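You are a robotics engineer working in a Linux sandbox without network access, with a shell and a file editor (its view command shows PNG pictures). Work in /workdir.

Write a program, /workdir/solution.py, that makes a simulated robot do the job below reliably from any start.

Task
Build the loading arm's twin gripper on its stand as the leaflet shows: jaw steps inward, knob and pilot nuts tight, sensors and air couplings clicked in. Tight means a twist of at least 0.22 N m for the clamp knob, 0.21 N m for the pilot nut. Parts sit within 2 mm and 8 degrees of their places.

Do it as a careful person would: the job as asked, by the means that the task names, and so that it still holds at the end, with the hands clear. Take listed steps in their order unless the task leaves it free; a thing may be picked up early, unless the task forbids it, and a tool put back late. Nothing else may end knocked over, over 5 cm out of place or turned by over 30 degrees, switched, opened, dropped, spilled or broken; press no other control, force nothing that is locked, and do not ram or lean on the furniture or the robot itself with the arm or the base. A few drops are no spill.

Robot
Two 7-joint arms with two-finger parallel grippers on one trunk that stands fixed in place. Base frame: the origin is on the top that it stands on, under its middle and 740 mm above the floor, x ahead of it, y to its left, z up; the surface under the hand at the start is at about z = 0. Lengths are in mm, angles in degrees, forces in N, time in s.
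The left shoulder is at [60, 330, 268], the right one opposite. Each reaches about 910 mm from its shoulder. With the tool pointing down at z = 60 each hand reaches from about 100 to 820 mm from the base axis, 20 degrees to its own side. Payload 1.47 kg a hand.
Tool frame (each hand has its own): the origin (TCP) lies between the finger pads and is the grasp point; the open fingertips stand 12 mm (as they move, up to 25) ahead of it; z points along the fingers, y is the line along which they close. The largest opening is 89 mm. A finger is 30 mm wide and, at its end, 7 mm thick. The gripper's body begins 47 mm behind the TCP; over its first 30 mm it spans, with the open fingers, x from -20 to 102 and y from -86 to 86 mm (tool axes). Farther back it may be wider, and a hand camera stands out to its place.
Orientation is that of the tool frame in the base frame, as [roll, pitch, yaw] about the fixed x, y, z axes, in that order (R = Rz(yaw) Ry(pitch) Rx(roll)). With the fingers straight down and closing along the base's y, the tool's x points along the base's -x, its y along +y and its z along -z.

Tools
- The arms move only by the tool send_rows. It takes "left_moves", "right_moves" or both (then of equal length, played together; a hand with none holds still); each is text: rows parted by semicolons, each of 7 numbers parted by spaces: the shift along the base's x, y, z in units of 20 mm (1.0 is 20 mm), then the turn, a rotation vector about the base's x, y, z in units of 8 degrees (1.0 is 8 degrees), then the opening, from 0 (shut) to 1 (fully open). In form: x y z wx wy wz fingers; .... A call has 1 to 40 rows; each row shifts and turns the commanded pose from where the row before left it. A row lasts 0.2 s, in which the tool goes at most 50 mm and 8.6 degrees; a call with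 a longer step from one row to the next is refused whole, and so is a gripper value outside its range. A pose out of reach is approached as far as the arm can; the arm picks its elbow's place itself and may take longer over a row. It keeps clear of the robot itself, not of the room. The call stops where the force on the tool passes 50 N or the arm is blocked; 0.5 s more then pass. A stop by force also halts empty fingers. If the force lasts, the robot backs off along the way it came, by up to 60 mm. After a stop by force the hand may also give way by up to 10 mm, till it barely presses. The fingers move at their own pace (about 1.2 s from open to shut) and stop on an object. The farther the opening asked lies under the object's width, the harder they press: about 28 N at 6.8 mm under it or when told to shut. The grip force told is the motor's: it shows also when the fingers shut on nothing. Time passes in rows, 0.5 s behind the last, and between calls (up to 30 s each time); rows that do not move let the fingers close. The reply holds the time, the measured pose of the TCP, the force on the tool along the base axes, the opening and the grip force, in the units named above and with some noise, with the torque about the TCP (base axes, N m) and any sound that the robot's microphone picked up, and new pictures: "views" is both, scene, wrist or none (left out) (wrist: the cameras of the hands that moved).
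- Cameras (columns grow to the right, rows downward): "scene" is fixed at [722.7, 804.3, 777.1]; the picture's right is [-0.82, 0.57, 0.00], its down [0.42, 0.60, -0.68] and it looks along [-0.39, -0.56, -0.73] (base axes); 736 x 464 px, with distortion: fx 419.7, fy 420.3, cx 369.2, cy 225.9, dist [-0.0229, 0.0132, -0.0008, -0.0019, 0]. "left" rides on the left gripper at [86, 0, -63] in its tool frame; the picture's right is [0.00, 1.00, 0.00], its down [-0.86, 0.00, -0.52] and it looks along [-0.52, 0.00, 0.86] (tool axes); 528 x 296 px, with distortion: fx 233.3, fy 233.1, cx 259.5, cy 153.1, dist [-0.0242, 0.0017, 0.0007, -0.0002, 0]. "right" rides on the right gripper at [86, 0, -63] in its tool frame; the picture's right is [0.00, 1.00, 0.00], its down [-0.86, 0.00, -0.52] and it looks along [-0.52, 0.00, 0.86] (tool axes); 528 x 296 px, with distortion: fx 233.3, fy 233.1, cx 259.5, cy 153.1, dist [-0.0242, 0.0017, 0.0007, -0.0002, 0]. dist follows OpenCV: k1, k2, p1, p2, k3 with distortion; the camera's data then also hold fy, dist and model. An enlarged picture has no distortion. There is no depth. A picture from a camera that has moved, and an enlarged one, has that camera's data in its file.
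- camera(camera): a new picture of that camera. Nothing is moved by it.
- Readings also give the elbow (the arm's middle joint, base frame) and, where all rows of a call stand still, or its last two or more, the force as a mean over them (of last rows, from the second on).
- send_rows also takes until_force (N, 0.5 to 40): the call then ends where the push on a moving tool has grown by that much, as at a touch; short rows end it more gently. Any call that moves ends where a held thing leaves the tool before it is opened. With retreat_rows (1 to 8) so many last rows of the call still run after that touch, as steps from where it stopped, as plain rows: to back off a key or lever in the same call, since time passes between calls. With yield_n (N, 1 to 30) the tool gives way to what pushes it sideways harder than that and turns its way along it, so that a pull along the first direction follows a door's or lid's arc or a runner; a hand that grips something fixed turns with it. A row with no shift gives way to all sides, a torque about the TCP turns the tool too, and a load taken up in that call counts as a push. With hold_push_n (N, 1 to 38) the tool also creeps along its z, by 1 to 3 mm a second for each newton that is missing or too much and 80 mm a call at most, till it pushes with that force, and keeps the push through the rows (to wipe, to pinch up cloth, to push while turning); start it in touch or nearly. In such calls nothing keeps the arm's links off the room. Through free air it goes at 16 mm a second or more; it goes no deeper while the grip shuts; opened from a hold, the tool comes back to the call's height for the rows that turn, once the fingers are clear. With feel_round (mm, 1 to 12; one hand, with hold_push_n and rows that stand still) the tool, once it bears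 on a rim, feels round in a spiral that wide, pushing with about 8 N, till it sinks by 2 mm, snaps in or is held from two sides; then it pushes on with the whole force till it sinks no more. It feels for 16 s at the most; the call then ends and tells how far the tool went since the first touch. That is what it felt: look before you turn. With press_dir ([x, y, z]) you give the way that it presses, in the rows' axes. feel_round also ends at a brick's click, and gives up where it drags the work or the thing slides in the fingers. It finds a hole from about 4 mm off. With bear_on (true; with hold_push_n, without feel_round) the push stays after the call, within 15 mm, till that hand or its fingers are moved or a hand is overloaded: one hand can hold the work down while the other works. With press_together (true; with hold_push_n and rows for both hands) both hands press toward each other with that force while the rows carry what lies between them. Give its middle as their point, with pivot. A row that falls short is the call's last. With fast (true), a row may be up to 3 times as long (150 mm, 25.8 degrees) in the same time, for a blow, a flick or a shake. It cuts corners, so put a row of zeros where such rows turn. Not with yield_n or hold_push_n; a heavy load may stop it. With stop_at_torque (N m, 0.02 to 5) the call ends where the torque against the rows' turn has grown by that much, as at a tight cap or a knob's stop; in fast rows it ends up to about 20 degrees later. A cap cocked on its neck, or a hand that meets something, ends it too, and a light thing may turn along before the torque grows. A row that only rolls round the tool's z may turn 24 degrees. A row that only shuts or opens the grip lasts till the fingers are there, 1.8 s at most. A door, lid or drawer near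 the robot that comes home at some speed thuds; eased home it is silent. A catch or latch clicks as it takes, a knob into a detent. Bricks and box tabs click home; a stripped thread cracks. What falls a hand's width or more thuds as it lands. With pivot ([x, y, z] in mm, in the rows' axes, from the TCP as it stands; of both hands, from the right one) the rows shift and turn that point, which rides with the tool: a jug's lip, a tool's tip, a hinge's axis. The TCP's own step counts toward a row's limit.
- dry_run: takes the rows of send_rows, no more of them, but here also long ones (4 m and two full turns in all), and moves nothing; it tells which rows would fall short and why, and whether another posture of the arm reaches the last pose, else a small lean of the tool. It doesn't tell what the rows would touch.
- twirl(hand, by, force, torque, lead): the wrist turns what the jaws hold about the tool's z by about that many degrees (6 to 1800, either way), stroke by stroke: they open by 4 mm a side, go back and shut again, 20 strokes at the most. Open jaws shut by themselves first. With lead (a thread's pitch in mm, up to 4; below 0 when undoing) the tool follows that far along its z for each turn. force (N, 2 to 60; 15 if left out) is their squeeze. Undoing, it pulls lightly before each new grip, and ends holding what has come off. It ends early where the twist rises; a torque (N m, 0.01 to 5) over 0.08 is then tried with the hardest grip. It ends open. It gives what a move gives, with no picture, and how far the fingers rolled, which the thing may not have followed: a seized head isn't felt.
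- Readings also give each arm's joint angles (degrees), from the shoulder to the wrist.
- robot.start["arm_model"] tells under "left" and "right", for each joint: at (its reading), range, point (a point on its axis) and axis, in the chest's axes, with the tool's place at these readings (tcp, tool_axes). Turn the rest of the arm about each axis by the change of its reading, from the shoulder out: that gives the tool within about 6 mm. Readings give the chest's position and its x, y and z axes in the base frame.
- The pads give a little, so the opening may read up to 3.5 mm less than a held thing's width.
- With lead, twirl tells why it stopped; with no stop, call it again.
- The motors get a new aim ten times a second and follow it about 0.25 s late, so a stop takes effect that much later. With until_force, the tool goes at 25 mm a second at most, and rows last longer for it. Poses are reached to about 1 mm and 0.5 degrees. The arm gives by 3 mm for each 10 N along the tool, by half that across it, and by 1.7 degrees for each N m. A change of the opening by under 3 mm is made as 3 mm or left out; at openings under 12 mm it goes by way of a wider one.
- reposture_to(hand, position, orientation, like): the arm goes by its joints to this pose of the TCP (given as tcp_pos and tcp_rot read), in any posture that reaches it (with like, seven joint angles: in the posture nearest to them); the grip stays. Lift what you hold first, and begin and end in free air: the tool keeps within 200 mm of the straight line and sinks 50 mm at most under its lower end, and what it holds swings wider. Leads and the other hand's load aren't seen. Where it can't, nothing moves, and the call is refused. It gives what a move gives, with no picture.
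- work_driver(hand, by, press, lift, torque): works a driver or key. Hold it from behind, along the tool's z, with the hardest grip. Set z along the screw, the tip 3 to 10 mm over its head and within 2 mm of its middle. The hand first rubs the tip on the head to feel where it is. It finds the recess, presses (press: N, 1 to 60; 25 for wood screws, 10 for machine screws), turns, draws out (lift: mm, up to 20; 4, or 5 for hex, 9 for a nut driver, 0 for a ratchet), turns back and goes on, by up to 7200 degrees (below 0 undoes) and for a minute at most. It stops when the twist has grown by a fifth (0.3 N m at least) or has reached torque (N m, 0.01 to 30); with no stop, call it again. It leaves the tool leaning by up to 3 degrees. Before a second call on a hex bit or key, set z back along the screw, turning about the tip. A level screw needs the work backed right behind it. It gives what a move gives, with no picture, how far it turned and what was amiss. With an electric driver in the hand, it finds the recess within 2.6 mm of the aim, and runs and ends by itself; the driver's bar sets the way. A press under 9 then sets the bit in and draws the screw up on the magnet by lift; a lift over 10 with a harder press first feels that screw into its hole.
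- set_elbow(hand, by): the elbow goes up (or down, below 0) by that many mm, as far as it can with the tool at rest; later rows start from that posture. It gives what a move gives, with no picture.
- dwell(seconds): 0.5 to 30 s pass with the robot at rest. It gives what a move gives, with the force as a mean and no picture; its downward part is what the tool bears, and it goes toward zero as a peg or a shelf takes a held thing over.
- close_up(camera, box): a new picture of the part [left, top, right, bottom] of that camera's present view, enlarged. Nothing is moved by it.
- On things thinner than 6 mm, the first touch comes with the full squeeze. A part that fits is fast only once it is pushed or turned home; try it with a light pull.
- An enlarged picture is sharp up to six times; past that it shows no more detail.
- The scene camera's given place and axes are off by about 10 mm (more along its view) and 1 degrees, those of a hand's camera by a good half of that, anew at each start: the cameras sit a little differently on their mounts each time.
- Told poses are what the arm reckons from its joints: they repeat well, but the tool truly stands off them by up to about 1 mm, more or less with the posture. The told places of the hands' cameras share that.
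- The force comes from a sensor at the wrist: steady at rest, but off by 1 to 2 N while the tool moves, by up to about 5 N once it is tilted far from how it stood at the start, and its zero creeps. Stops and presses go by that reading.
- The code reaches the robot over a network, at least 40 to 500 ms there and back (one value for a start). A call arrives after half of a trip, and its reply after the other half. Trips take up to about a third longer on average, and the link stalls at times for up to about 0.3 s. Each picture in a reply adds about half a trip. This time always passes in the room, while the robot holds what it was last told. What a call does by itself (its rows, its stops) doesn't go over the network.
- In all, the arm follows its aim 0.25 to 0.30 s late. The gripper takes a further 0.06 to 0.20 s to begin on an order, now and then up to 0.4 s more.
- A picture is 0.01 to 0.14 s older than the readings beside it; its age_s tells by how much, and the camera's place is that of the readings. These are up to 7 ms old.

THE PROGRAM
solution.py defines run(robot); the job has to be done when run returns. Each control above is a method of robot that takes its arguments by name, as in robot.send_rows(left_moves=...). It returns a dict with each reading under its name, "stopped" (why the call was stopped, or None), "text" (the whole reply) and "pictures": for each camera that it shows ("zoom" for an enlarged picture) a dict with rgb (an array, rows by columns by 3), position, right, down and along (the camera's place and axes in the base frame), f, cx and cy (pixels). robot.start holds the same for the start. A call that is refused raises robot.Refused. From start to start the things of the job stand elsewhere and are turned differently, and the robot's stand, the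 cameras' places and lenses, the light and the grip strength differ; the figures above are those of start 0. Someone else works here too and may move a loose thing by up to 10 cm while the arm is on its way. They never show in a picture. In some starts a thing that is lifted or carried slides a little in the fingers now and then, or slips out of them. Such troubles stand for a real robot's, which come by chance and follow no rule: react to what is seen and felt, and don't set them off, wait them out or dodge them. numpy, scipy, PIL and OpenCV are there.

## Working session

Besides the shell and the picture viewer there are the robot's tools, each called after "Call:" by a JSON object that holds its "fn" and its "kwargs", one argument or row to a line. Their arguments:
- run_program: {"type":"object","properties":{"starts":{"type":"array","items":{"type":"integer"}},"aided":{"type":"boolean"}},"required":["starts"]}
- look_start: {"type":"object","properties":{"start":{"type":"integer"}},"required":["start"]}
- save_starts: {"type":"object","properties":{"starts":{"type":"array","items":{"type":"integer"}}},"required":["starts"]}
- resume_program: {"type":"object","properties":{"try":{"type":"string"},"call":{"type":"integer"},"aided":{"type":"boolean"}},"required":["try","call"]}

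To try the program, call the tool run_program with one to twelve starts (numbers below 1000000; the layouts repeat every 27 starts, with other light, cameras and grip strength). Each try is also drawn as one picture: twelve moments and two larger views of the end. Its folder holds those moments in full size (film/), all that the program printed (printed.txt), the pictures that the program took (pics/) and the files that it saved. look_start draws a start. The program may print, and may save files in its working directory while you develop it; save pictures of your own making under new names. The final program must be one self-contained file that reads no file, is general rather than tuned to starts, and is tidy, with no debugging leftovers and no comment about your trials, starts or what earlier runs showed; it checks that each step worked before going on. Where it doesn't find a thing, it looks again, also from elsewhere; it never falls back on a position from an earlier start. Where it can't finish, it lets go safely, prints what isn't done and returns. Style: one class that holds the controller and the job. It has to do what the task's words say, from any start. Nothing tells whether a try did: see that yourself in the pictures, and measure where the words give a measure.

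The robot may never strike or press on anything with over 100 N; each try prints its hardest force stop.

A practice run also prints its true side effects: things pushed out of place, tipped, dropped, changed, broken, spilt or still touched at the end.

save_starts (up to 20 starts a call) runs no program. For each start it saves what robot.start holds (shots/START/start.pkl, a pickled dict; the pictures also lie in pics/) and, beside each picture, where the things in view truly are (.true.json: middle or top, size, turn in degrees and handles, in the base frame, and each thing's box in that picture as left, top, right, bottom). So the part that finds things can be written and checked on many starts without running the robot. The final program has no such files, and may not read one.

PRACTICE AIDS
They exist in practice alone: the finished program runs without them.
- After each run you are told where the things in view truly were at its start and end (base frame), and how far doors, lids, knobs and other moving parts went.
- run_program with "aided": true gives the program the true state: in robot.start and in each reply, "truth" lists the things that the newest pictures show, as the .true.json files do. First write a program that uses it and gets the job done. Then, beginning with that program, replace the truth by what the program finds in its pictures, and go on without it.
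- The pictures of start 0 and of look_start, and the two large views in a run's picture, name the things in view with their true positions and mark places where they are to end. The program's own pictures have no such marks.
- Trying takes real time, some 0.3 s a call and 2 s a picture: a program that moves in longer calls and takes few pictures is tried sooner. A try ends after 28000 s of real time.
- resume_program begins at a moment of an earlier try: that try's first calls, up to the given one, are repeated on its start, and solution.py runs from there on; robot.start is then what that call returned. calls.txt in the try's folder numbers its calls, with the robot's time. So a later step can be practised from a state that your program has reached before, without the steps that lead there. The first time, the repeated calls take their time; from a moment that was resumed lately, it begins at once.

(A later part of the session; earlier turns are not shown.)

```bash
cd /workdir && cat src/c_arm.py src/f_plan.py
```

```text
# ---------------------------------------------------------------- the robot

HANDS = ('left', 'right')
SHOULDERS = {'left': np.array([60.0, 330.0, 268.0]), 'right': np.array([60.0, -330.0, 268.0])}
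UPPER_ARM, FOREARM = np.hypot(52.5, 293.0), np.hypot(77.5, 342.5)
WRIST_OFFSET, HAND_LENGTH = 76.0, 247.0
FULL_OPENING = 89.0
DOWNWARD = frame(roll=180)
CAMERA_MOUNT = frame(86, 0, -63, pitch=-31.1) @ frame(yaw=90)
TRUNK = [post(56, 0, 70, 'grey'), block(-250, 64, -32, 32, 65, 140, 'black'),
         block(-400, -40, -40, 40, 100, 500, 'black')]


def other(hand):
    return HANDS[hand == 'left']


def posture(hand, pose):
    """Joint angles, elbow and wrist for a tool pose with the elbow up; None if out of easy reach."""
    shoulder, along = SHOULDERS[hand], pose[:3, 2]
    offset = (pose[:3, 3] - shoulder) * [1, 1, 0]
    for _ in range(6):
        offset = unit(offset - along * (offset @ along))
        wrist = pose[:3, 3] - HAND_LENGTH * along - WRIST_OFFSET * offset - shoulder
        span = np.linalg.norm(wrist)
        reach = np.clip(span, 140, UPPER_ARM + FOREARM - 8)
        outward = unit(wrist * [1, 1, 0])
        slope = np.arctan2(wrist @ outward, wrist[2])
        upper = slope - np.arccos((UPPER_ARM ** 2 + reach ** 2 - FOREARM ** 2) / (2 * UPPER_ARM * reach))
        lower = slope + np.arccos((FOREARM ** 2 + reach ** 2 - UPPER_ARM ** 2) / (2 * FOREARM * reach))
        lower += np.arctan2(77.5, 342.5)
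        forearm = np.sin(lower) * outward + np.cos(lower) * UP
        offset = offset + unit(forearm - along * (forearm @ along))
    offset = unit(offset)
    if span != reach or wrist @ outward < 70:
        return None
    hinge, across = unit(np.cross(forearm, along)), np.cross(UP, outward)
    sense = 1 if hand == 'right' else -1
    lift = upper - np.arctan2(52.5, 293.0)
    joints = np.degrees([sense * np.arctan2(outward[1], outward[0]), lift, 0, lower - lift,
                         sense * np.arctan2(np.cross(across, hinge) @ forearm, across @ hinge),
                         np.arccos(forearm @ along),
                         sense * np.arctan2(np.cross(offset, pose[:3, 0]) @ along, offset @ pose[:3, 0])])
    if (np.abs(joints) > [165, 105, 1, 178, 110, 165, 163]).any() or joints[5] < 12:
        return None
    return joints, shoulder + UPPER_ARM * (np.sin(upper) * outward + np.cos(upper) * UP), shoulder + wrist


def arm_terms(hand, pose, wrist_angle):
    """A tool pose as bearing, radius, height, lean and roll, all relative to the arm's base."""
    offset = pose[:3, 3] - SHOULDERS[hand] * [1, 1, 0]
    bearing = heading(offset)
    relative = turn([0, 0, -bearing]) @ pose[:3, :3] @ DOWNWARD[:3, :3]
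    lean = unit(np.cross(UP, relative[:, 2])) * tilt(relative)
    roll = heading((turn(-lean) @ relative)[:, 0])
    expected = wrist_angle * (1 if hand == 'left' else -1)
    return np.array([bearing, np.hypot(*offset[:2]), offset[2], *lean[:2], expected + wrapped(roll - expected)])


def arm_pose(hand, terms):
    bearing, radius, height, lean_x, lean_y, roll = terms
    return (frame(*SHOULDERS[hand][:2], yaw=bearing) @ pose_of([radius, 0, height], turn([lean_x, lean_y, 0]))
            @ frame(yaw=roll) @ DOWNWARD)


def fingertip(opening):
    """How far the fingertips stand ahead of the tool's origin."""
    return np.sqrt(55.0 ** 2 - (opening / 2 - 9) ** 2) - 30.0


def finger_solids(opening):
    """Pads, plates and backings of both fingers as the hand's camera sees them."""
    tip, inner = fingertip(opening) - 2, opening / 2
    return [solid for side in (frame(), frame(yaw=180)) for solid in (
        block(-14.6, 14.6, inner, inner + 2.4, tip - 36.8, tip - 0.3, 'black', side),
        block(-14.6, 14.6, inner + 2.4, inner + 7.5, tip - 37.8, tip, 'black', side),
        block(-8.7, 8.7, inner + 7.5, inner + 13.3, tip - 40, tip - 10.5, 'black', side))]


def knuckle_solids(opening):
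    tip, inner = fingertip(opening), opening / 2
    return [block(-15, 15, inner - 2, inner + 24, tip - 70, tip - 39, 'black', side)
            for side in (frame(), frame(yaw=180))]


@functools.lru_cache(maxsize=None)
def hand_balls(opening):
    """The hand as balls (x, y, z, radius) in the tool's frame."""
    tip, inner = fingertip(opening), opening / 2
    knuckle = np.interp(opening, [13, 36, 62, 89], [52, 62, 72, 80]), np.interp(opening, [13, 89], [-46, -72])
    balls = []
    for side in (-1, 1):
        balls += [(x, side * (inner + y), tip - z, 1) for x in np.linspace(-14, 14, 6)
                  for y in (1, 6) for z in (1, 7, 14, 22, 30, 38)]
        balls += [(x, side * (inner + 9), tip - z, 3.5) for x in (-6, 0, 6) for z in (13, 20, 28, 36)]
        balls += [(x, side * (inner + 8), tip - 47, 8) for x in (-8, 8)]
        balls += [(0, side * (inner + 8 + s * (knuckle[0] - inner - 8)), tip - 47 + s * (knuckle[1] - tip + 47), 8)
                  for s in (0.33, 0.67, 1)]
    balls += [(x, y, -58, 11) for x in (-10, 10) for y in np.linspace(-42, 42, 8)]
    balls += [(0, y, z, r) for z, r in ((-80, 28), (-110, 33), (-140, 38)) for y in (-24, 0, 24)]
    balls += [(-42, y, z, 17) for y in (-8, 8) for z in (-95, -110)]
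    balls += [(92, 0, -79, 23), (70, 0, -100, 10), (52, 0, -112, 10), (0, 0, -175, 56), (0, 0, -230, 55)]
    return np.array(balls, float)


def arm_balls(hand, elbow, wrist):
    shoulder = SHOULDERS[hand]
    return np.array([(*(shoulder + elbow) / 2, 75), (*elbow, 75), (*(2 * elbow + wrist) / 3, 70),
                     (*(elbow + 2 * wrist) / 3, 65), (*wrist, 65)])


def arm_base(hand):
    x, y = SHOULDERS[hand][:2]
    return [post(64, 0, 12, 'white', x, y), post(47, 12, 340, 'white', x, y),
            block(x - 95, x - 40, y - 30, y + 30, 20, 65, 'white')]


# The room round each arm's base that the robot keeps the hands out of.
KEEP_OUT = {hand: bounds([post(72, 0, 115, 'white', x + 15, y), post(74, 115, 345, 'white', x, y)]
                         + arm_base(hand)[2:], frame()) for hand, (x, y, _) in SHOULDERS.items()}


def rows(start, poses, opening):
    """The text of the rows that lead from start through poses."""
    steps = [np.r_[(b[:3, 3] - a[:3, 3]) / 20, turn_vector(b[:3, :3] @ a[:3, :3].T) / 8, opening / FULL_OPENING]
             for a, b in zip([start] + poses, poses)]
    return ';'.join(' '.join(f'{value:.5f}' for value in step) for step in steps)


def sweep(hand, start, end):
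    """Poses on the way between two sets of arm terms, a row apart."""
    poses = [arm_pose(hand, start + (end - start) * i / 4) for i in range(5)]
    shift, angle = 4 * np.max([gap(a, b) for a, b in zip(poses, poses[1:])], axis=0)
    count = int(np.ceil(max(shift / 42, (angle + abs(end[0] - start[0]) / 3) / 7.5) - 0.01))
    return [arm_pose(hand, start + (end - start) * (i + 1) / count) for i in range(count)]


def clearance(hand, pose, balls, boxes):
    """The least gap between the arm, with balls on its tool, and bounding shapes."""
    found = posture(hand, pose)
    if found is None:
        return -np.inf
    centres, links = place(pose, balls[:, :3]), arm_balls(hand, *found[1:])
    near = np.vstack([boxes[distances(boxes, pose[None, :3, 3])[:, 0] < 330], KEEP_OUT[hand]])
    return min((distances(near, centres) - balls[:, 3]).min(), (distances(boxes, links[:, :3]) - links[:, 3]).min())


def detours(first, last):
    """Corners, in arm terms, of ways between two poses: the plain and low ways first, then random ones."""
    def over(end, height):
        return np.r_[end[:2], max(end[2], height), end[3:]]

    yield [first, last]
    low, high = sorted([first[2], last[2]])
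    for height in (low, high, high + 30, high + 70, high + 120, high + 200):
        for widest, upright in ((900, 1), (600, 1), (480, 0), (360, 0), (250, 0)):
            tops = [over(end, min(height, end[2] + widest / 4)) for end in (first, last)]
            inner = [np.r_[end[0], np.clip(end[1], 240, widest), max(end[2], height), upright * end[3:5], end[5]]
                     for end in (first, last)]
            yield [first, tops[0], *inner, tops[1], last]
    random = np.random.default_rng(0)
    for _ in range(150):
        shares = np.sort(random.random((2, 6)), axis=0)
        inner = first + shares * (last - first)
        inner[:, 1:3] = random.uniform([220, 100], [600, 380], (2, 2))
        yield [first, over(first, first[2] + random.uniform(0, 80)), *inner,
               over(last, last[2] + random.uniform(0, 80)), last]


def routes(hand, start, wrist_angle, goal, balls, boxes, margin=14.0):
    """Free ways from start to goal, as poses a row apart."""
    rooms = [clearance(hand, pose, balls, boxes) for pose in (start, goal)]
    if rooms[1] < 0:
        return

    def free(pose):
        wanted = min(room - 1 + 0.15 * max(gap(pose, end)[0] - 40, 0) for room, end in zip(rooms, (start, goal)))
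        return clearance(hand, pose, balls, boxes) >= min(margin, wanted)

    for corners in detours(arm_terms(hand, start, wrist_angle), arm_terms(hand, goal, posture(hand, goal)[0][6])):
        if all(free(arm_pose(hand, corner)) for corner in corners[1:-1]):
            legs = [leg for leg in (sweep(hand, a, b) for a, b in zip(corners, corners[1:])) if leg]
            poses = [pose for leg in legs for pose in leg]
            halves = (blend(a, b, 0.5) for a, b in zip([start] + poses, poses))
            if all(map(free, poses[::3])) and all(map(free, poses)) and all(map(free, halves)):
                yield [pose for leg in legs for pose in leg + leg[-1:]] or [goal]


def vantage(point, yaw, lean, distance):
    """The tool's pose from which its camera sees a point; a lean lifts the camera's side."""
    rotation = (frame(yaw=yaw, pitch=-lean) @ DOWNWARD)[:3, :3]
    return pose_of(point - rotation @ place(CAMERA_MOUNT, distance * unit(np.array([0, -0.18, 1]))), rotation)


# ---------------------------------------------------------------- the leaflet's steps and the ways to hold a part

# Each part and its seat in the stand's frame, in the leaflet's order.
STEPS = ([('bar', frame(z=BAR_SEAT)), ('knob', frame(z=BAR_TOP))]
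         + [('body', frame(rod, 0, BAR_TOP)) for rod in RODS]
         + [('piston', frame(rod, 0, 52.2)) for rod in RODS]
         + [('jaw', frame(rod, 0, 65.5, yaw=slot) @ frame(25.15)) for rod in RODS for slot in SLOTS]
         + [('cover', frame(rod, 0, 75.8)) for rod in RODS]
         + [('nut', frame(rod, 0, 100)) for rod in RODS]
         + [('coupling', frame(x, -SOCKET_Y, 30)) for x in (-SOCKET_X, SOCKET_X)]
         + [('sensor', frame(x, SOCKET_Y, 30)) for x in (-SOCKET_X, SOCKET_X)])
SCREWS, PLUGS = ('knob', 'nut'), ('coupling', 'sensor')

# How far over its seat a part first meets what guides it, and how far the tool may lean there.
ENTRY = {'bar': 28, 'knob': 16, 'body': 74, 'piston': 62, 'jaw': 10, 'cover': 38, 'nut': 14,
         'coupling': 10, 'sensor': 10}
SEAT_LEAN = {'bar': 12, 'coupling': 42, 'sensor': 42}
STANDOFF = 62.0             # the height from which a hand looks at a part before it takes it
HOVER = 22.0                # and over the entry, from which it looks at the seat

# Where the pads can take a part: the point between them, the tool's turn there, the width, and what it costs.
ACROSS, ALONG, UPRIGHT = frame(roll=180), frame(roll=180, yaw=90), frame(roll=90)
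HOLDS = {
    'bar': [((0, 0, 12), ACROSS, 58, 0)] + [((x, 0, 6), frame(roll=180 + skew), 58 + bool(skew), 25 + 2 * abs(skew))
                                            for x in (-31, 31) for skew in (0, -10, 10, -17, 17)],
    'knob': [((0, 0, 21), ACROSS, 35, 0), ((0, 0, 16), UPRIGHT, 32, 40)],
    'body': [((0, 7, 27), ALONG, 58, 0)],
    'piston': [((0, 0, 36), ACROSS, 16, 0), ((0, 0, 11), ACROSS, 21, 20), ((0, 0, 22.5), UPRIGHT, 45, 40)],
    'jaw': [((8, 0, 21.5), ACROSS, 12, 0), ((0, 0, 6.5), ALONG, 26, 20), ((10, 0, 14.4), UPRIGHT, 29, 40)]
    + [((0, 0, 6.5), frame(roll=180, yaw=side * skew), width, 45)
       for skew, width in ((22, 21), (45, 27), (68, 29)) for side in (-1, 1)],
    'cover': [((0, 0, 19), ACROSS, 26, 0), ((0, 0, 2.3), ACROSS, 48, 20)],
    'nut': [((0, 0, 12), ACROSS, 27, 0), ((0, 0, 11), UPRIGHT, 22, 40)],
    'coupling': [((0, 0, 28), ACROSS, 13, 0), ((0, 0, 19), UPRIGHT, 38, 40)],
    'sensor': [((0, 0, 32), ACROSS, 13, 0), ((0, 0, 21.8), UPRIGHT, 44, 40)],
}
# Where that point can lie on a pad: across it, back from its tip, and what that costs.
PAD_SPOTS = [(0, 9, 0), (0, 5.5, 6), (0, 4, 12)] + [
    (side * across, depth, cost) for side in (-1, 1) for across, depth, cost in ((9, 6, 10), (11, 4, 16), (12, 3, 26))]


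def spins(kind):
    """The turns about its own axis that leave a part as it is."""
    count = {'bar': 1, 'jaw': 1, 'body': 3}.get(kind, 24)
    return np.array([frame(yaw=360 * i / count) for i in range(count)])


@functools.lru_cache(maxsize=None)
def grips(kind):
    """The ways to hold a kind of part: the tool's pose in the part's frame, the width and a cost."""
    found, boxes = [], bounds(MODELS[kind], frame())
    is_round = len(spins(kind)) > 3
    flips = (0,) if is_round else (0, 180)
    for point, closing, width, hold_cost in HOLDS[kind]:
        angles = (0, 5) if is_round and closing is UPRIGHT else range(0, 360, 10)
        tip, bulk = fingertip(width), hand_balls(width)[hand_balls(width)[:, 3] > 1]
        pads = [(x, side * (width / 2 + 1), tip - z) for x in range(-15, 16, 3) for z in range(0, 38, 3)
                for side in (-1, 1)]
        for flip, angle, (across, depth, cost) in itertools.product(flips, angles, PAD_SPOTS):
            if kind in SCREWS and closing is ACROSS and across and not angle:
                continue
            pose = frame(*point) @ closing @ frame(pitch=angle, yaw=flip) @ frame(across, 0, depth - tip)
            if ((distances(boxes, place(pose, bulk[:, :3])) - bulk[:, 3]).min() > 0
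                    and not within(MODELS[kind], place(pose, pads)).any()):
                found.append(dict(pose=pose, width=width, cost=hold_cost + cost))
    return found


@functools.lru_cache(maxsize=None)
def part_points(kind):
    """Points spread through a part, to keep it clear of other things."""
    return np.vstack([place(solid['pose'], list(itertools.product(*(
        np.linspace(low, high, int((high - low) / 18) + 2) for low, high in zip(solid['low'], solid['high'])))))
        for solid in MODELS[kind] if solid['colour']])


def stance(hand, tool, width, rise, boxes):
    """The cost of coming straight down to a pose, and the opening to do it with; None if it can't be done."""
    closed = hand_balls(width)
    if (place(tool, closed[:, :3])[:, 2] - 1.25 * closed[:, 3]).min() < 0.9:
        return None
    found = posture(hand, tool)
    if found is None:
        return None
    options = []
    for slack, cost in ((10, 0), (5, 8)):
        balls, room = np.vstack([closed, hand_balls(width + slack)]), 7.0
        for height in (0, rise, rise / 4, rise / 2):
            room = min(room, clearance(hand, raised(tool, height), balls, boxes))
            if room < 0.7:
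                break
        else:
            options.append((cost + 4 * (7 - room) + (found[0][6] / 70) ** 2 + (found[0][4] / 40) ** 2, width + slack))
        if room > 4:
            break
    return min(options, default=None)


def stances(hand, kind, pose, boxes, rise, steepest=66, bias=lambda tool: 0):
    """How a hand can stand at a part: the least cost for each grip, and a function that ranks a grip's stances."""
    tools = pose @ spins(kind) @ np.array([grip['pose'] for grip in grips(kind)])[:, None]
    lean = np.degrees(np.arccos(np.clip(-tools[..., 2, 2], -1, 1)))
    askew = np.degrees(np.arcsin(np.minimum(np.abs(tools[..., 2, 1]), 1)))
    least = np.where((lean <= steepest) & (askew < (30 if kind == 'bar' else 8)), lean ** 2 / 100 + askew, np.inf)

    @functools.lru_cache(maxsize=None)
    def ranked(number):
        options = []
        for tool, cost in zip(tools[number], least[number]):
            found = cost < np.inf and stance(hand, tool, grips(kind)[number]['width'], rise, boxes)
            if found:
                options.append(dict(tool=tool, cost=cost + found[0] + bias(tool), opening=found[1]))
        return sorted(options, key=lambda option: option['cost'])

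    return least.min(1), ranked


def cheapest(kind, start, end):
    """The best grip for taking a part from one set of stances to another, with its stances; or None."""
    costs = np.array([grip['cost'] for grip in grips(kind)])
    floor, found = costs + start[0] + end[0], []
    for number in np.argsort(floor):
        if len(found) == 5 or floor[number] >= min([np.inf] + [plan['cost'] for plan in found]):
            break
        if start[1](number) and end[1](number):
            take, puts = start[1](number)[0], end[1](number)
            found.append(dict(grip=number, take=take, puts=puts, cost=costs[number] + take['cost'] + puts[0]['cost']))
    return min(found, key=lambda plan: plan['cost'], default=None)
```

```bash
cd /workdir && cat src/d_vision.py src/e_detect.py
```

```text
# ---------------------------------------------------------------- seeing

def pixels(view, points):
    """Where points, given in the camera's frame, show in its picture."""
    depth = np.maximum(points[..., 2:], 1.0)
    return view['centre'] + view['f'] * points[..., :2] / depth


def camera_pose(picture):
    axes = np.c_[picture['right'], picture['down'], picture['along']]
    return pose_of(picture['position'], Rotation.from_matrix(axes).as_matrix())


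def view_of(picture, pose, fingers):
    """A picture made ready for matching, with its camera's pose and the shapes in front of it."""
    raw = picture['rgb'].astype(np.float32)
    image = cv2.GaussianBlur(raw, (0, 0), 0.9)
    return dict(image=image, grain=1.0 + np.median(np.abs(raw - image)), f=picture['f'],
                centre=np.array([picture['cx'], picture['cy']]), pose=pose, fingers=fingers)


def on_plane(view, spots, height):
    """The points at a height over the bench that pixels show."""
    flat = (np.asarray(spots) - view['centre']) / view['f']
    rays = flat @ view['pose'][:3, :2].T + view['pose'][:3, 2]
    return view['pose'][:3, 3] + rays * (height - view['pose'][2, 3]) / np.minimum(rays[..., 2:], -1e-3)


def nearest_edges(view, spots, normals, reach):
    """For each spot the way along its normal to the likeliest edge, and how clear that edge is."""
    steps = np.arange(-reach - 1, reach + 1.01, 0.5)
    grid = (spots[:, None] + steps[:, None] * normals[:, None]).astype(np.float32)
    profile = cv2.remap(view['image'], grid[..., 0], grid[..., 1], cv2.INTER_LINEAR,
                        borderMode=cv2.BORDER_REPLICATE)
    slope = np.linalg.norm(profile[:, 2:] - profile[:, :-2], axis=2)
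    before, peak, after, steps = slope[:, :-2], slope[:, 1:-1], slope[:, 2:], steps[2:-2]
    contrast = (peak / (0.05 * profile[:, 2:-2].mean(2) + view['grain'])) ** 2
    clarity = np.where((peak >= before) & (peak > after), contrast / (contrast + 1), 0)
    best = np.arange(len(spots)), np.argmax(clarity * np.exp(-1.5 * (steps / reach) ** 2), 1)
    bend = np.minimum(before[best] - 2 * peak[best] + after[best], -1e-6)
    return steps[best[1]] + np.clip(0.25 * (before[best] - after[best]) / bend, -0.5, 0.5), clarity[best]


def seen_edges(view, solids, pose, camera, blockers):
    """The edge points of a model that show in a view, with their directions, in the model's frame."""
    to_camera = inverse(camera) @ pose
    size = max(np.max(s['high'] - s['low']) for s in solids)
    spacing = np.clip(4 * np.linalg.norm(to_camera[:3, 3]) / view['f'], max(1.0, size / 120), 3.0)
    points, directions = edge_points(solids, inverse(to_camera)[:3, 3], spacing)
    local = place(to_camera, points)
    spots = pixels(view, local)
    keep = (local[:, 2] > 20) & (spots > 3).all(1) & (spots < np.array(view['image'].shape[1::-1]) - 4).all(1)
    keep &= np.abs((unit(local) * (directions @ to_camera[:3, :3].T)).sum(1)) < 0.97
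    keep[keep] = ~hidden_by(blockers, place(pose, points[keep]), camera[:3, 3])
    return points[keep], directions[keep]


def level_edges(view, solids, pose, blockers):
    """How many mm of a model's edges are found that run across a picture, and so tell its height."""
    points, directions = seen_edges(view, solids, pose, view['pose'], blockers)
    if len(points) < 12:
        return 0.0
    to_camera = inverse(view['pose']) @ pose
    spots, scale = pixels(view, place(to_camera, points)), view['f'] / np.median(place(to_camera, points)[:, 2])
    steps = 10 * (pixels(view, place(to_camera, points + 0.1 * directions)) - spots) / scale
    miss, clarity = nearest_edges(view, spots, unit(steps)[:, ::-1] * [-1, 1], max(2.0, 0.7 * scale))
    found = clarity * np.exp(-(miss / max(1.3, 0.4 * scale)) ** 2)
    return (found - 0.1) @ (steps[:, 0] * unit(steps)[:, 0])


def fit_edges(sights, spread, reaches):
    """Finds the unknowns that lay models' edges on the pictures' edges.

    A sight is (view, solids, blockers, poses), where poses(unknowns) gives the model's and the
    camera's pose. The unknowns start at zero and are expected within spread; reaches lists, round
    by round, how far from the model an edge is sought. Returns the unknowns and, for each sight,
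    the share of its edge points that lie on a clear edge.
    """
    spread = np.asarray(spread, float)
    free, unknowns = np.flatnonzero(spread > 0), np.zeros(len(spread))
    edges, shares = {}, np.zeros(len(sights))
    for round_, reach in enumerate(reaches):
        slopes, misses = [np.diag(3 / spread[free])], [-3 * unknowns[free] / spread[free]]
        for i, (view, solids, blockers, poses) in enumerate(sights):
            pose, camera = poses(unknowns)
            if round_ % 4 == 0:
                edges[i] = seen_edges(view, solids, pose, camera, blockers)
            points, directions = edges[i]
            if len(points) < 12:
                shares[i] = 0
                continue
            local = place(inverse(camera) @ pose, points)
            spots = pixels(view, local)
            tangents = unit(pixels(view, place(inverse(camera) @ pose, points + 0.1 * directions)) - spots)
            normals = tangents[:, ::-1] * [-1, 1]
            scale = view['f'] / np.median(local[:, 2])
            window = max(2.0, reach * scale)
            miss, clarity = nearest_edges(view, spots, normals, window)
            weight = np.sqrt(clarity / (1 + (miss / (0.35 * window)) ** 2))
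            slope = np.empty((len(points), len(free)))
            for column, j in enumerate(free):
                pose, camera = poses(unknowns + 0.01 * (np.arange(len(spread)) == j))
                moved = pixels(view, place(inverse(camera) @ pose, points))
                slope[:, column] = ((moved - spots) * normals).sum(1) / 0.01
            slopes.append(slope * weight[:, None])
            misses.append(miss * weight)
            shares[i] = np.mean(clarity * np.exp(-(miss / max(1.3, 0.4 * scale)) ** 2))
        if len(free):
            unknowns[free] += np.linalg.lstsq(np.vstack(slopes), np.concatenate(misses), rcond=None)[0]
    return unknowns, shares


def fit_pose(views, solids, pose, spread, reaches, blockers=None):
    """A model's pose fitted to views, and the share of its edges that are found."""
    sights = [(view, solids, view['fingers'] if blockers is None else np.vstack([view['fingers'], blockers]),
               lambda change, view=view: (nudged(pose, change), view['pose'])) for view in views]
    change, shares = fit_edges(sights, spread, reaches)
    return nudged(pose, change), shares.mean()


# ---------------------------------------------------------------- finding things

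COLOURS = ('black', 'grey', 'white', 'yellow', 'red', 'blue', 'green', 'wood')
EDGE_TURNS = 8
BORDER = 150
NOTHING = np.zeros((0, 16))


def ramp(value, low, high):
    return np.clip((value - low) / (high - low), 0, 1)


def blurred(image, sigma):
    return cv2.GaussianBlur(image, (0, 0), sigma)


def colours_in(image, likely):
    """How much each pixel differs from the bench, and how well it suits each of the colours."""
    red, green, blue = np.log(image + 6).transpose(2, 0, 1)
    tone = np.dstack([(red + green + blue) / 3, blurred(red - green, 0.8), blurred(green - blue, 0.8)])
    plain = (np.abs(tone[..., 1] - 0.05) < 0.15) & (np.abs(tone[..., 2] - 0.1) < 0.2)
    sample = tone[plain & likely] if (plain & likely).sum() > 300 else tone.reshape(-1, 3)
    bench = np.median(sample[sample[:, 0] > np.percentile(sample[:, 0], 75) - 0.4], axis=0)
    small, local = tone[::3, ::3] - bench, np.zeros(3, np.float32)
    for limits, sigma in (((0.5, 0.04, 0.045), 9), ((0.2, 0.025, 0.03), 5), ((0.12, 0.02, 0.025), 4)):
        bare = np.float32(np.exp(-(((small - local) / limits) ** 4).sum(2, keepdims=True)))
        local = np.float32((blurred(small * bare, sigma) + 0.01 * local) / (blurred(bare, sigma)[..., None] + 0.01))
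    light, warm, sand = (tone - bench - cv2.resize(local, tone.shape[1::-1])).transpose(2, 0, 1)
    odd = np.maximum.reduce([ramp(-light, 0.18, 0.42), ramp(light, 0.08, 0.2), ramp(-warm - sand, 0.025, 0.065),
                             ramp(np.hypot(warm, sand), 0.08, 0.16)])
    hues = {'yellow': ramp(sand, 0.2, 0.5) * ramp(sand - warm, 0.1, 0.3),
            'red': ramp(warm, 0.2, 0.5) * ramp(warm - sand, 0.1, 0.3),
            'blue': ramp(-warm - sand, 0.35, 0.6) * ramp(-sand, 0.12, 0.3),
            'green': ramp(-warm, 0.1, 0.22) * ramp(sand - warm, 0.05, 0.2),
            'wood': ramp(np.minimum(warm, sand), 0.08, 0.18) * ramp(np.abs(sand - warm), 0.3, 0.2)}
    dull = odd * (1 - np.maximum.reduce(list(hues.values())))
    hues.update(black=dull * ramp(-light, 0.25, 0.75), grey=dull * ramp(light, -1.25, -0.7),
                white=dull * ramp(light, -0.45, -0.05))
    return odd, hues


def edge_maps(image, grain):
    """How clear an edge each pixel shows, for each direction of the edge's normal."""
    dx, dy = (cv2.Sobel(image, -1, *order, ksize=1) for order in ((1, 0), (0, 1)))
    xx, yy, xy = (dx * dx).sum(2), (dy * dy).sum(2), (dx * dy).sum(2)
    contrast = (xx + yy) / (0.1 * image.mean(2) + 2 * grain) ** 2
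    angle = np.arange(EDGE_TURNS)[:, None, None] * 2 * np.pi / EDGE_TURNS
    agreement = (np.cos(angle) * (xx - yy) + np.sin(angle) * 2 * xy) / (xx + yy + 1e-6)
    return contrast / (contrast + 1) * np.maximum(agreement, 0) ** 2


def with_colours(view, point=None, boxes=NOTHING):
    """A copy of a view at about a pixel per mm at a point, or at the bench, with maps of its colours."""
    if point is None:
        point = on_plane(view, np.array(view['image'].shape[1::-1]) / 2, 0)
    shrink = min(1.0, 1.3 * np.linalg.norm(point - view['pose'][:3, 3]) / view['f'])
    image = cv2.resize(view['image'], None, fx=shrink, fy=shrink, interpolation=cv2.INTER_AREA)
    view = dict(view, image=image, f=view['f'] * shrink, centre=(view['centre'] + 0.5) * shrink - 0.5, full=view)
    grid = np.dstack(np.meshgrid(*(np.arange(4, size, 8) for size in image.shape[1::-1])))
    likely = ~hidden_by(np.vstack([boxes, view['fingers']]), on_plane(view, grid.reshape(-1, 2), 0), view['pose'][:3, 3])
    likely = cv2.resize(np.uint8(likely.reshape(grid.shape[:2])), image.shape[1::-1]) > 0
    view['odd'], view['hues'] = colours_in(image, likely)
    return view


def with_evidence(view, point=None, boxes=NOTHING):
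    """A view with its colours and with maps of what speaks for each colour and each direction of edge."""
    view = with_colours(view, point, boxes)
    maps = [1.3 * view['hues'][colour] + 0.7 * view['odd'] - 1 for colour in COLOURS]
    maps = np.array([*maps, *(edge_maps(view['image'], view['grain']) - 0.3)], np.float16)
    return dict(view, maps=np.pad(maps, ((0, 0), (BORDER, BORDER), (BORDER, BORDER))))


def painted(view, solids, pose, stride=1):
    """The pixels that a model covers in a view, and the numbers of their colours."""
    to_camera = inverse(view['pose']) @ pose
    level = inverse(to_camera)[2, 3]
    solids = sorted((s for s in solids if s['colour']), key=lambda s: -abs(level - (s['low'][2] + s['high'][2]) / 2))
    clouds = [np.clip(pixels(view, place(to_camera @ s['pose'], s['corners'])), -900, 1500) / stride for s in solids]
    origin = np.floor(np.vstack(clouds).min(0))
    labels = np.zeros(np.int32(np.vstack(clouds).max(0) - origin + 2)[::-1] * 2, np.uint8)
    for solid, cloud in zip(solids, clouds):
        cv2.fillConvexPoly(labels, cv2.convexHull(np.int32((cloud - origin) * 16)),
                           COLOURS.index(solid['colour']) + 1, shift=3)
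    y, x = np.nonzero(labels[::2, ::2])
    return np.int32(np.c_[x, y] + origin) * stride, labels[2 * y, 2 * x].astype(int) - 1


def in_picture(view, spots, margin=0):
    return ((spots >= margin) & (spots < np.array(view['image'].shape[1::-1]) - margin)).all(-1)


def edge_layers(view, to_camera, points, directions):
    """The numbers of the maps that hold the evidence for a model's edge points."""
    dx, dy = (pixels(view, place(to_camera, points + 0.1 * directions)) - pixels(view, place(to_camera, points))).T
    return len(COLOURS) + np.int32(np.round((np.arctan2(dy, dx) / np.pi + 0.5) * EDGE_TURNS)) % EDGE_TURNS


def best_shift(view, solids, pose, reach, with_edges, blockers=NOTHING):
    """The evidence for a model, in mm squared, and the shift in pixels at which it is greatest."""
    scale = view['f'] / np.linalg.norm(pose[:3, 3] - view['pose'][:3, 3])
    stride = 2 if len(solids) < 14 and solids[0]['high'][0] < 20 else 3
    spots, layers = painted(view, solids, pose, stride)
    weights = np.full(len(spots), (stride / scale) ** 2)
    if with_edges:
        to_camera = inverse(view['pose']) @ pose
        points, directions = seen_edges(view, solids, pose, view['pose'], blockers)
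        spots = np.vstack([spots, np.int32(np.round(pixels(view, place(to_camera, points))))])
        layers = np.r_[layers, edge_layers(view, to_camera, points, directions)]
        weights = np.r_[weights, np.full(len(points), 12.0)]
    keep = in_picture(view, spots, -20)
    steps = np.arange(0, min(reach * scale, BORDER - 22) + 1, 1 if with_edges else 2).astype(int)
    shifts = np.dstack(np.meshgrid(*[np.r_[-steps[:0:-1], steps]] * 2)).reshape(-1, 2)
    _, height, width = view['maps'].shape
    starts = (layers[keep] * height + spots[keep, 1] + BORDER) * width + spots[keep, 0] + BORDER
    evidence = np.concatenate([np.float32(weights[keep]) @ view['maps'].take(starts[:, None] + batch)
                               for batch in np.array_split(shifts @ [1, width], len(shifts) // 500 + 1)])
    return evidence.max(), shifts[evidence.argmax()]


def slid(view, kind, pose, reach, with_edges):
    """The greatest evidence for a thing that may lie up to reach from a pose, and its pose there."""
    evidence, shift = best_shift(view, MODELS[kind], pose, reach, with_edges, view['fingers'])
    middle = place(pose, MIDDLES[kind])
    moved = on_plane(view, pixels(view, place(inverse(view['pose']), middle)) + shift, middle[2])
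    return evidence, pose_of(pose[:3, 3] + moved - middle, pose[:3, :3])


def shown_share(view, kind, pose, boxes):
    """How much of a thing's outline lies in the picture with nothing in front of it."""
    points = place(pose, MIDDLES[kind] + 0.85 * (CORNERS[kind][::3] - MIDDLES[kind]))
    local = place(inverse(view['pose']), points)
    shown = in_picture(view, pixels(view, local), 2) & (local[:, 2] > 20)
    return np.mean(shown & ~hidden_by(np.vstack([view['fingers'], boxes]), points, view['pose'][:3, 3]))


def examined(view, kind, pose, boxes):
    """A loose part fitted to a view from a pose near its own, with how well it suits."""
    pose, edges = fit_pose([view['full']], MODELS[kind], pose, [3, 3, 0, 0, 0, 10], [2.5, 2, 1.5, 1.2, 1, 0.7], boxes)
    spots, layers = painted(view, MODELS[kind], pose)
    keep = in_picture(view, spots)
    colour = view['maps'][layers[keep], spots[keep, 1] + BORDER, spots[keep, 0] + BORDER].sum(dtype=float)
    colour /= max(keep.sum(), 1)
    evidence = best_shift(view, MODELS[kind], pose, 0, True, view['fingers'])[0]
    return dict(thing_at(kind, pose), edges=edges, colour=colour, shown=shown_share(view, kind, pose, boxes),
                evidence=evidence * edges ** 0.5 * (1 if lies_as_usual(kind, pose) else 0.85),
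                range=np.linalg.norm(pose[:3, 3] - view['pose'][:3, 3]))


def convincing(thing, expected=False):
    """Whether a fit shows a real part; where one is expected, it may be as pale as the bench."""
    colour = thing['colour'] + 0.4 * expected
    return thing['edges'] > 0.33 and colour > 0.3 and thing['edges'] + colour / 2 > 0.7


def part_at(view, pixel, kinds, boxes, level=0.0):
    """The loose part that explains the picture round a pixel best, or None."""
    spot = np.r_[on_plane(view, pixel, level + 12)[:2], level]
    rough = []
    for kind in kinds:
        reach = 30 if kind == 'body' else 16
        tries = [(*slid(view, kind, rested(kind, rotation, spot), reach, False), kind) for rotation in attitudes(kind)]
        tries.sort(key=lambda entry: -entry[0])
        rough += tries[:8] + [entry for entry in tries[8:] if lies_as_usual(kind, entry[1])][:8]
    most = max(entry[0] for entry in rough)
    closer = [(*slid(view, kind, pose, 5, True), kind) for evidence, pose, kind in rough if evidence > 0.3 * most]
    closer.sort(key=lambda entry: -entry[0] * (1 if lies_as_usual(entry[2], entry[1]) else 0.85))
    found = [examined(view, kind, pose, boxes) for _, pose, kind in closer[:5]]
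    found = [thing for thing in found if convincing(thing) and not overlaps(thing, boxes)]
    return max(found, key=lambda thing: thing['evidence'], default=None)


def overlaps(thing, boxes):
    return (distances(boxes, place(thing['pose'], filling(thing['kind']))) < 0).any(0).mean() > 0.15


def kinds_at(view, pixel, scale):
    """The kinds of part that the colours round a pixel leave possible."""
    x, y = np.int32(pixel)
    reach = int(14 * scale)
    area = {colour: hue[max(y - reach, 0):y + reach, max(x - reach, 0):x + reach].sum() / scale ** 2
            for colour, hue in view['hues'].items()}
    needs = {'cover': area['red'] > 120, 'piston': area['yellow'] > 120, 'sensor': area['yellow'] > 50,
             'coupling': area['yellow'] > 15 and area['white'] + area['blue'] > 10,
             'jaw': area['black'] > 70, 'knob': area['black'] > 250,
             'nut': area['grey'] > 150, 'body': area['grey'] > 300}
    return [kind for kind, possible in needs.items() if possible]


def parts_in(view, boxes, known, on_bench):
    """The loose parts in a view besides those that are known; on_bench tells where parts can lie."""
    eye, hues = view['pose'][:3, 3], view['hues']
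    left = np.float32(view['odd'] * (1 - np.maximum.reduce([hues['blue'], hues['green'], hues['wood']])))
    scale = view['f'] / np.linalg.norm(on_plane(view, np.array(left.shape[::-1]) / 2, 10) - eye)
    grown = np.vstack([boxes, view['fingers']]) + np.r_[np.zeros(12), 2.5, 2.5, 2.5, 0]
    found = []

    def explain(thing):
        spots = painted(view, MODELS[thing['kind']], thing['pose'])[0]
        mask = np.zeros(left.shape, np.uint8)
        mask[tuple(spots[in_picture(view, spots)].T[::-1])] = 1
        left[cv2.dilate(mask, np.ones((5, 5))) > 0] = 0

    for thing in known:
        explain(thing)
    y, x = np.nonzero(left[::3, ::3] > 0.2)
    points = on_plane(view, 3 * np.c_[x, y], 1)
    covered = np.zeros(left[::3, ::3].shape, np.uint8)
    covered[y, x] = hidden_by(grown, points, eye) | ~on_bench(points)
    left[np.kron(covered, np.ones((3, 3), bool))[:left.shape[0], :left.shape[1]] > 0] = 0
    surround = blurred(np.float32(view['odd']), 30 * scale)
    for _ in range(24):
        bulk = blurred(left, 4 * scale) * (surround < 0.85)
        y, x = np.unravel_index(bulk.argmax(), bulk.shape)
        if bulk[y, x] < 0.42:
            break
        others = np.vstack([boxes] + [thing['boxes'] for thing in known + found])
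        kinds = kinds_at(view, (x, y), scale)
        thing = part_at(view, (x, y), kinds, others) if kinds else None
        if thing:
            found.append(thing)
            explain(thing)
        cv2.circle(left, (int(x), int(y)), int((6 if thing else 14) * scale), 0, -1)
    return found


def rough_poses(views, kind, colour, boxes=NOTHING):
    """The places where a big thing's footprint covers much of its colour in plan, the best first."""
    cell, solids = 5.0, [solid for solid in MODELS[kind] if solid['colour'] == colour]
    x, y = np.meshgrid(np.arange(-100, 1000, cell), np.arange(-800, 800, cell), indexing='ij')
    plan = np.stack([x, y, np.full(x.shape, solids[0]['high'][2])], -1)
    total, count = np.zeros(x.shape, np.float32), np.zeros(x.shape, np.float32)
    for view in (with_colours(view, boxes=boxes) for view in views):
        local = place(inverse(view['pose']), plan)
        spots = np.float32(pixels(view, local))
        hue = cv2.remap(np.float32(view['hues'][colour]), spots[..., 0], spots[..., 1], cv2.INTER_LINEAR)
        shown = in_picture(view, spots) & (local[..., 2] > 20)
        marked = shown & (hue > 0.2)
        shown[marked] = ~hidden_by(np.vstack([boxes, view['fingers']]), plan[marked], view['pose'][:3, 3])
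        total, count = total + hue * shown, count + shown
    steps, yaws = np.arange(-38, 39) * cell, np.arange(-180, 0, 3.0)
    patch = np.stack([*np.meshgrid(steps, steps, indexing='ij'), np.full((77, 77), 3.0)], -1).reshape(-1, 3)
    scores = []
    for yaw in yaws:
        away = distances(bounds(solids, frame(yaw=yaw)), patch).min(0).reshape(77, 77)
        mask = np.float32((away <= 0) - 0.6 * ((away > 4) & (away < 24))) / (away <= 0).sum()
        scores.append(cv2.filter2D(total / np.maximum(count, 1), -1, np.float32(mask), borderType=cv2.BORDER_CONSTANT))
    scores, poses = np.array(scores), []
    while len(poses) < 3 and scores.max() > 0.3:
        k, i, j = np.unravel_index(scores.argmax(), scores.shape)
        poses.append(frame(x[i, j], y[i, j], yaw=yaws[k]))
        scores[:, np.hypot(x - x[i, j], y - y[i, j]) < 120] = 0
    return poses


def big_thing(views, kind, poses, reach, boxes=NOTHING):
    """A big thing fitted to the views that show most of it, from the best of some rough poses; or None."""
    shares = [shown_share(view, kind, poses[0], boxes) for view in views]
    views = [with_evidence(views[i], poses[0][:3, 3], boxes) for i in np.argsort(shares)[::-1][:3] if shares[i] > 0.45]
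    if not views:
        return None
    free = [4, 4, 4, 8, 8, 3] if kind == 'bar' else [4, 4, 0, 0, 0, 3]
    found = []
    for _, pose in sorted((slid(views[0], kind, pose, reach, True) for pose in poses), key=lambda e: -e[0])[:3]:
        pose, edges = fit_pose([view['full'] for view in views], MODELS[kind], pose, free,
                               [4, 3, 3, 2, 2, 1.5, 1, 1], boxes)
        evidence = sum(best_shift(view, MODELS[kind], pose, 0, True, view['fingers'])[0] for view in views)
        found.append(dict(thing_at(kind, pose), edges=edges, evidence=evidence))
    best = max(found, key=lambda thing: thing['evidence'])
    return best if best['edges'] > 0.3 and best['evidence'] > 0 else None


def lies_about(kind, pose):
    """The poses to try for a big thing whose footprint is roughly known."""
    lies = [(12, 0), (0, 0), (9.5, 18), (9.5, -18)] if kind == 'bar' else [(0, 0)]
    return [pose @ frame(yaw=flip + turned) @ frame(z=height, roll=roll)
            for flip in (0, 180) for turned in (0, -2.5, 2.5) for height, roll in lies]


def leaflet_in(view, stand):
    """The leaflet's pose: where, behind the stand, its outline and its frames lie on most edges of a view."""
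    points, directions = edge_points(LEAFLET, np.array([0, -500, 600.0]), 20)
    shifts = np.array(list(itertools.product(np.arange(-130, 131, 3.0), np.arange(150, 301, 3.0), [0])))
    maps, best = np.array([blurred(np.float32(layer), 1.0) for layer in view['maps']]), (-np.inf, None)
    for yaw in np.arange(-21, 21.1, 1.5):
        to_camera, turned = inverse(view['pose']) @ stand, frame(yaw=yaw)
        layers = edge_layers(view, to_camera @ frame(y=230) @ turned, points, directions)
        spots = pixels(view, place(to_camera, place(turned, points) + shifts[:, None]))
        x, y = np.clip(np.int32(spots + BORDER + 0.5), 0, np.array(maps.shape[:0:-1]) - 1).transpose(2, 0, 1)
        evidence = np.maximum(maps[layers, y, x], 0).mean(1)
        if evidence.max() > best[0]:
            best = evidence.max(), stand @ frame(*shifts[evidence.argmax()]) @ turned
    return best[1]


def in_sight(tool, points, farthest, boxes):
    """Which points a hand's camera sees well from a pose: over the fingers, near enough and from above."""
    camera = tool @ CAMERA_MOUNT
    local = place(inverse(camera), points)
    (across, down), ranges = (local[:, :2] / np.maximum(local[:, 2:], 1)).T, np.linalg.norm(local, axis=1)
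    seen = (np.abs(across) < 1.02) & (down > -0.56) & (down < 0.1) & (ranges < min(farthest, camera[2, 3] / 0.6))
    seen[seen] = ~hidden_by(boxes, points[seen], camera[:3, 3])
    return seen


def rough_mount(view):
    """The place of a hand's camera on the tool, from where the open fingers show in its picture."""
    view, best = with_evidence(view, view['tool'][:3, 3]), (-np.inf, None)
    for depth in range(-21, 22, 3):
        mount = CAMERA_MOUNT @ frame(z=depth)
        evidence, shift = best_shift(dict(view, pose=view['tool'] @ mount), finger_solids(view['opening']),
                                     view['tool'], 24, True)
        if evidence > best[0]:
            best = evidence, mount @ frame(*(-shift * inverse(mount)[2, 3] / view['f']))
    return best[1]


def calibrated(mount, finger_views, stand_views, stand):
    """A camera's mount and the stand's pose fitted together, and the share of edges found."""
    def camera(view, change):
        return view['tool'] @ mount @ nudged(frame(), change[:6])

    sights = [(view, finger_solids(view['opening']), NOTHING, lambda c, view=view: (view['tool'], camera(view, c)))
              for view in finger_views]
    sights += [(view, MODELS['stand'], view['fingers'], lambda c, view=view: (nudged(stand, c[6:]), camera(view, c)))
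               for view in stand_views]
    change, shares = fit_edges(sights, [4, 4, 4, 0.6, 0.6, 0.6, 5, 5, 0.4, 0, 0, 2], [3, 2.5, 2, 1.5, 1.5, 1, 1, 0.7])
    return mount @ nudged(frame(), change[:6]), nudged(stand, change[6:]), np.median(shares)
```

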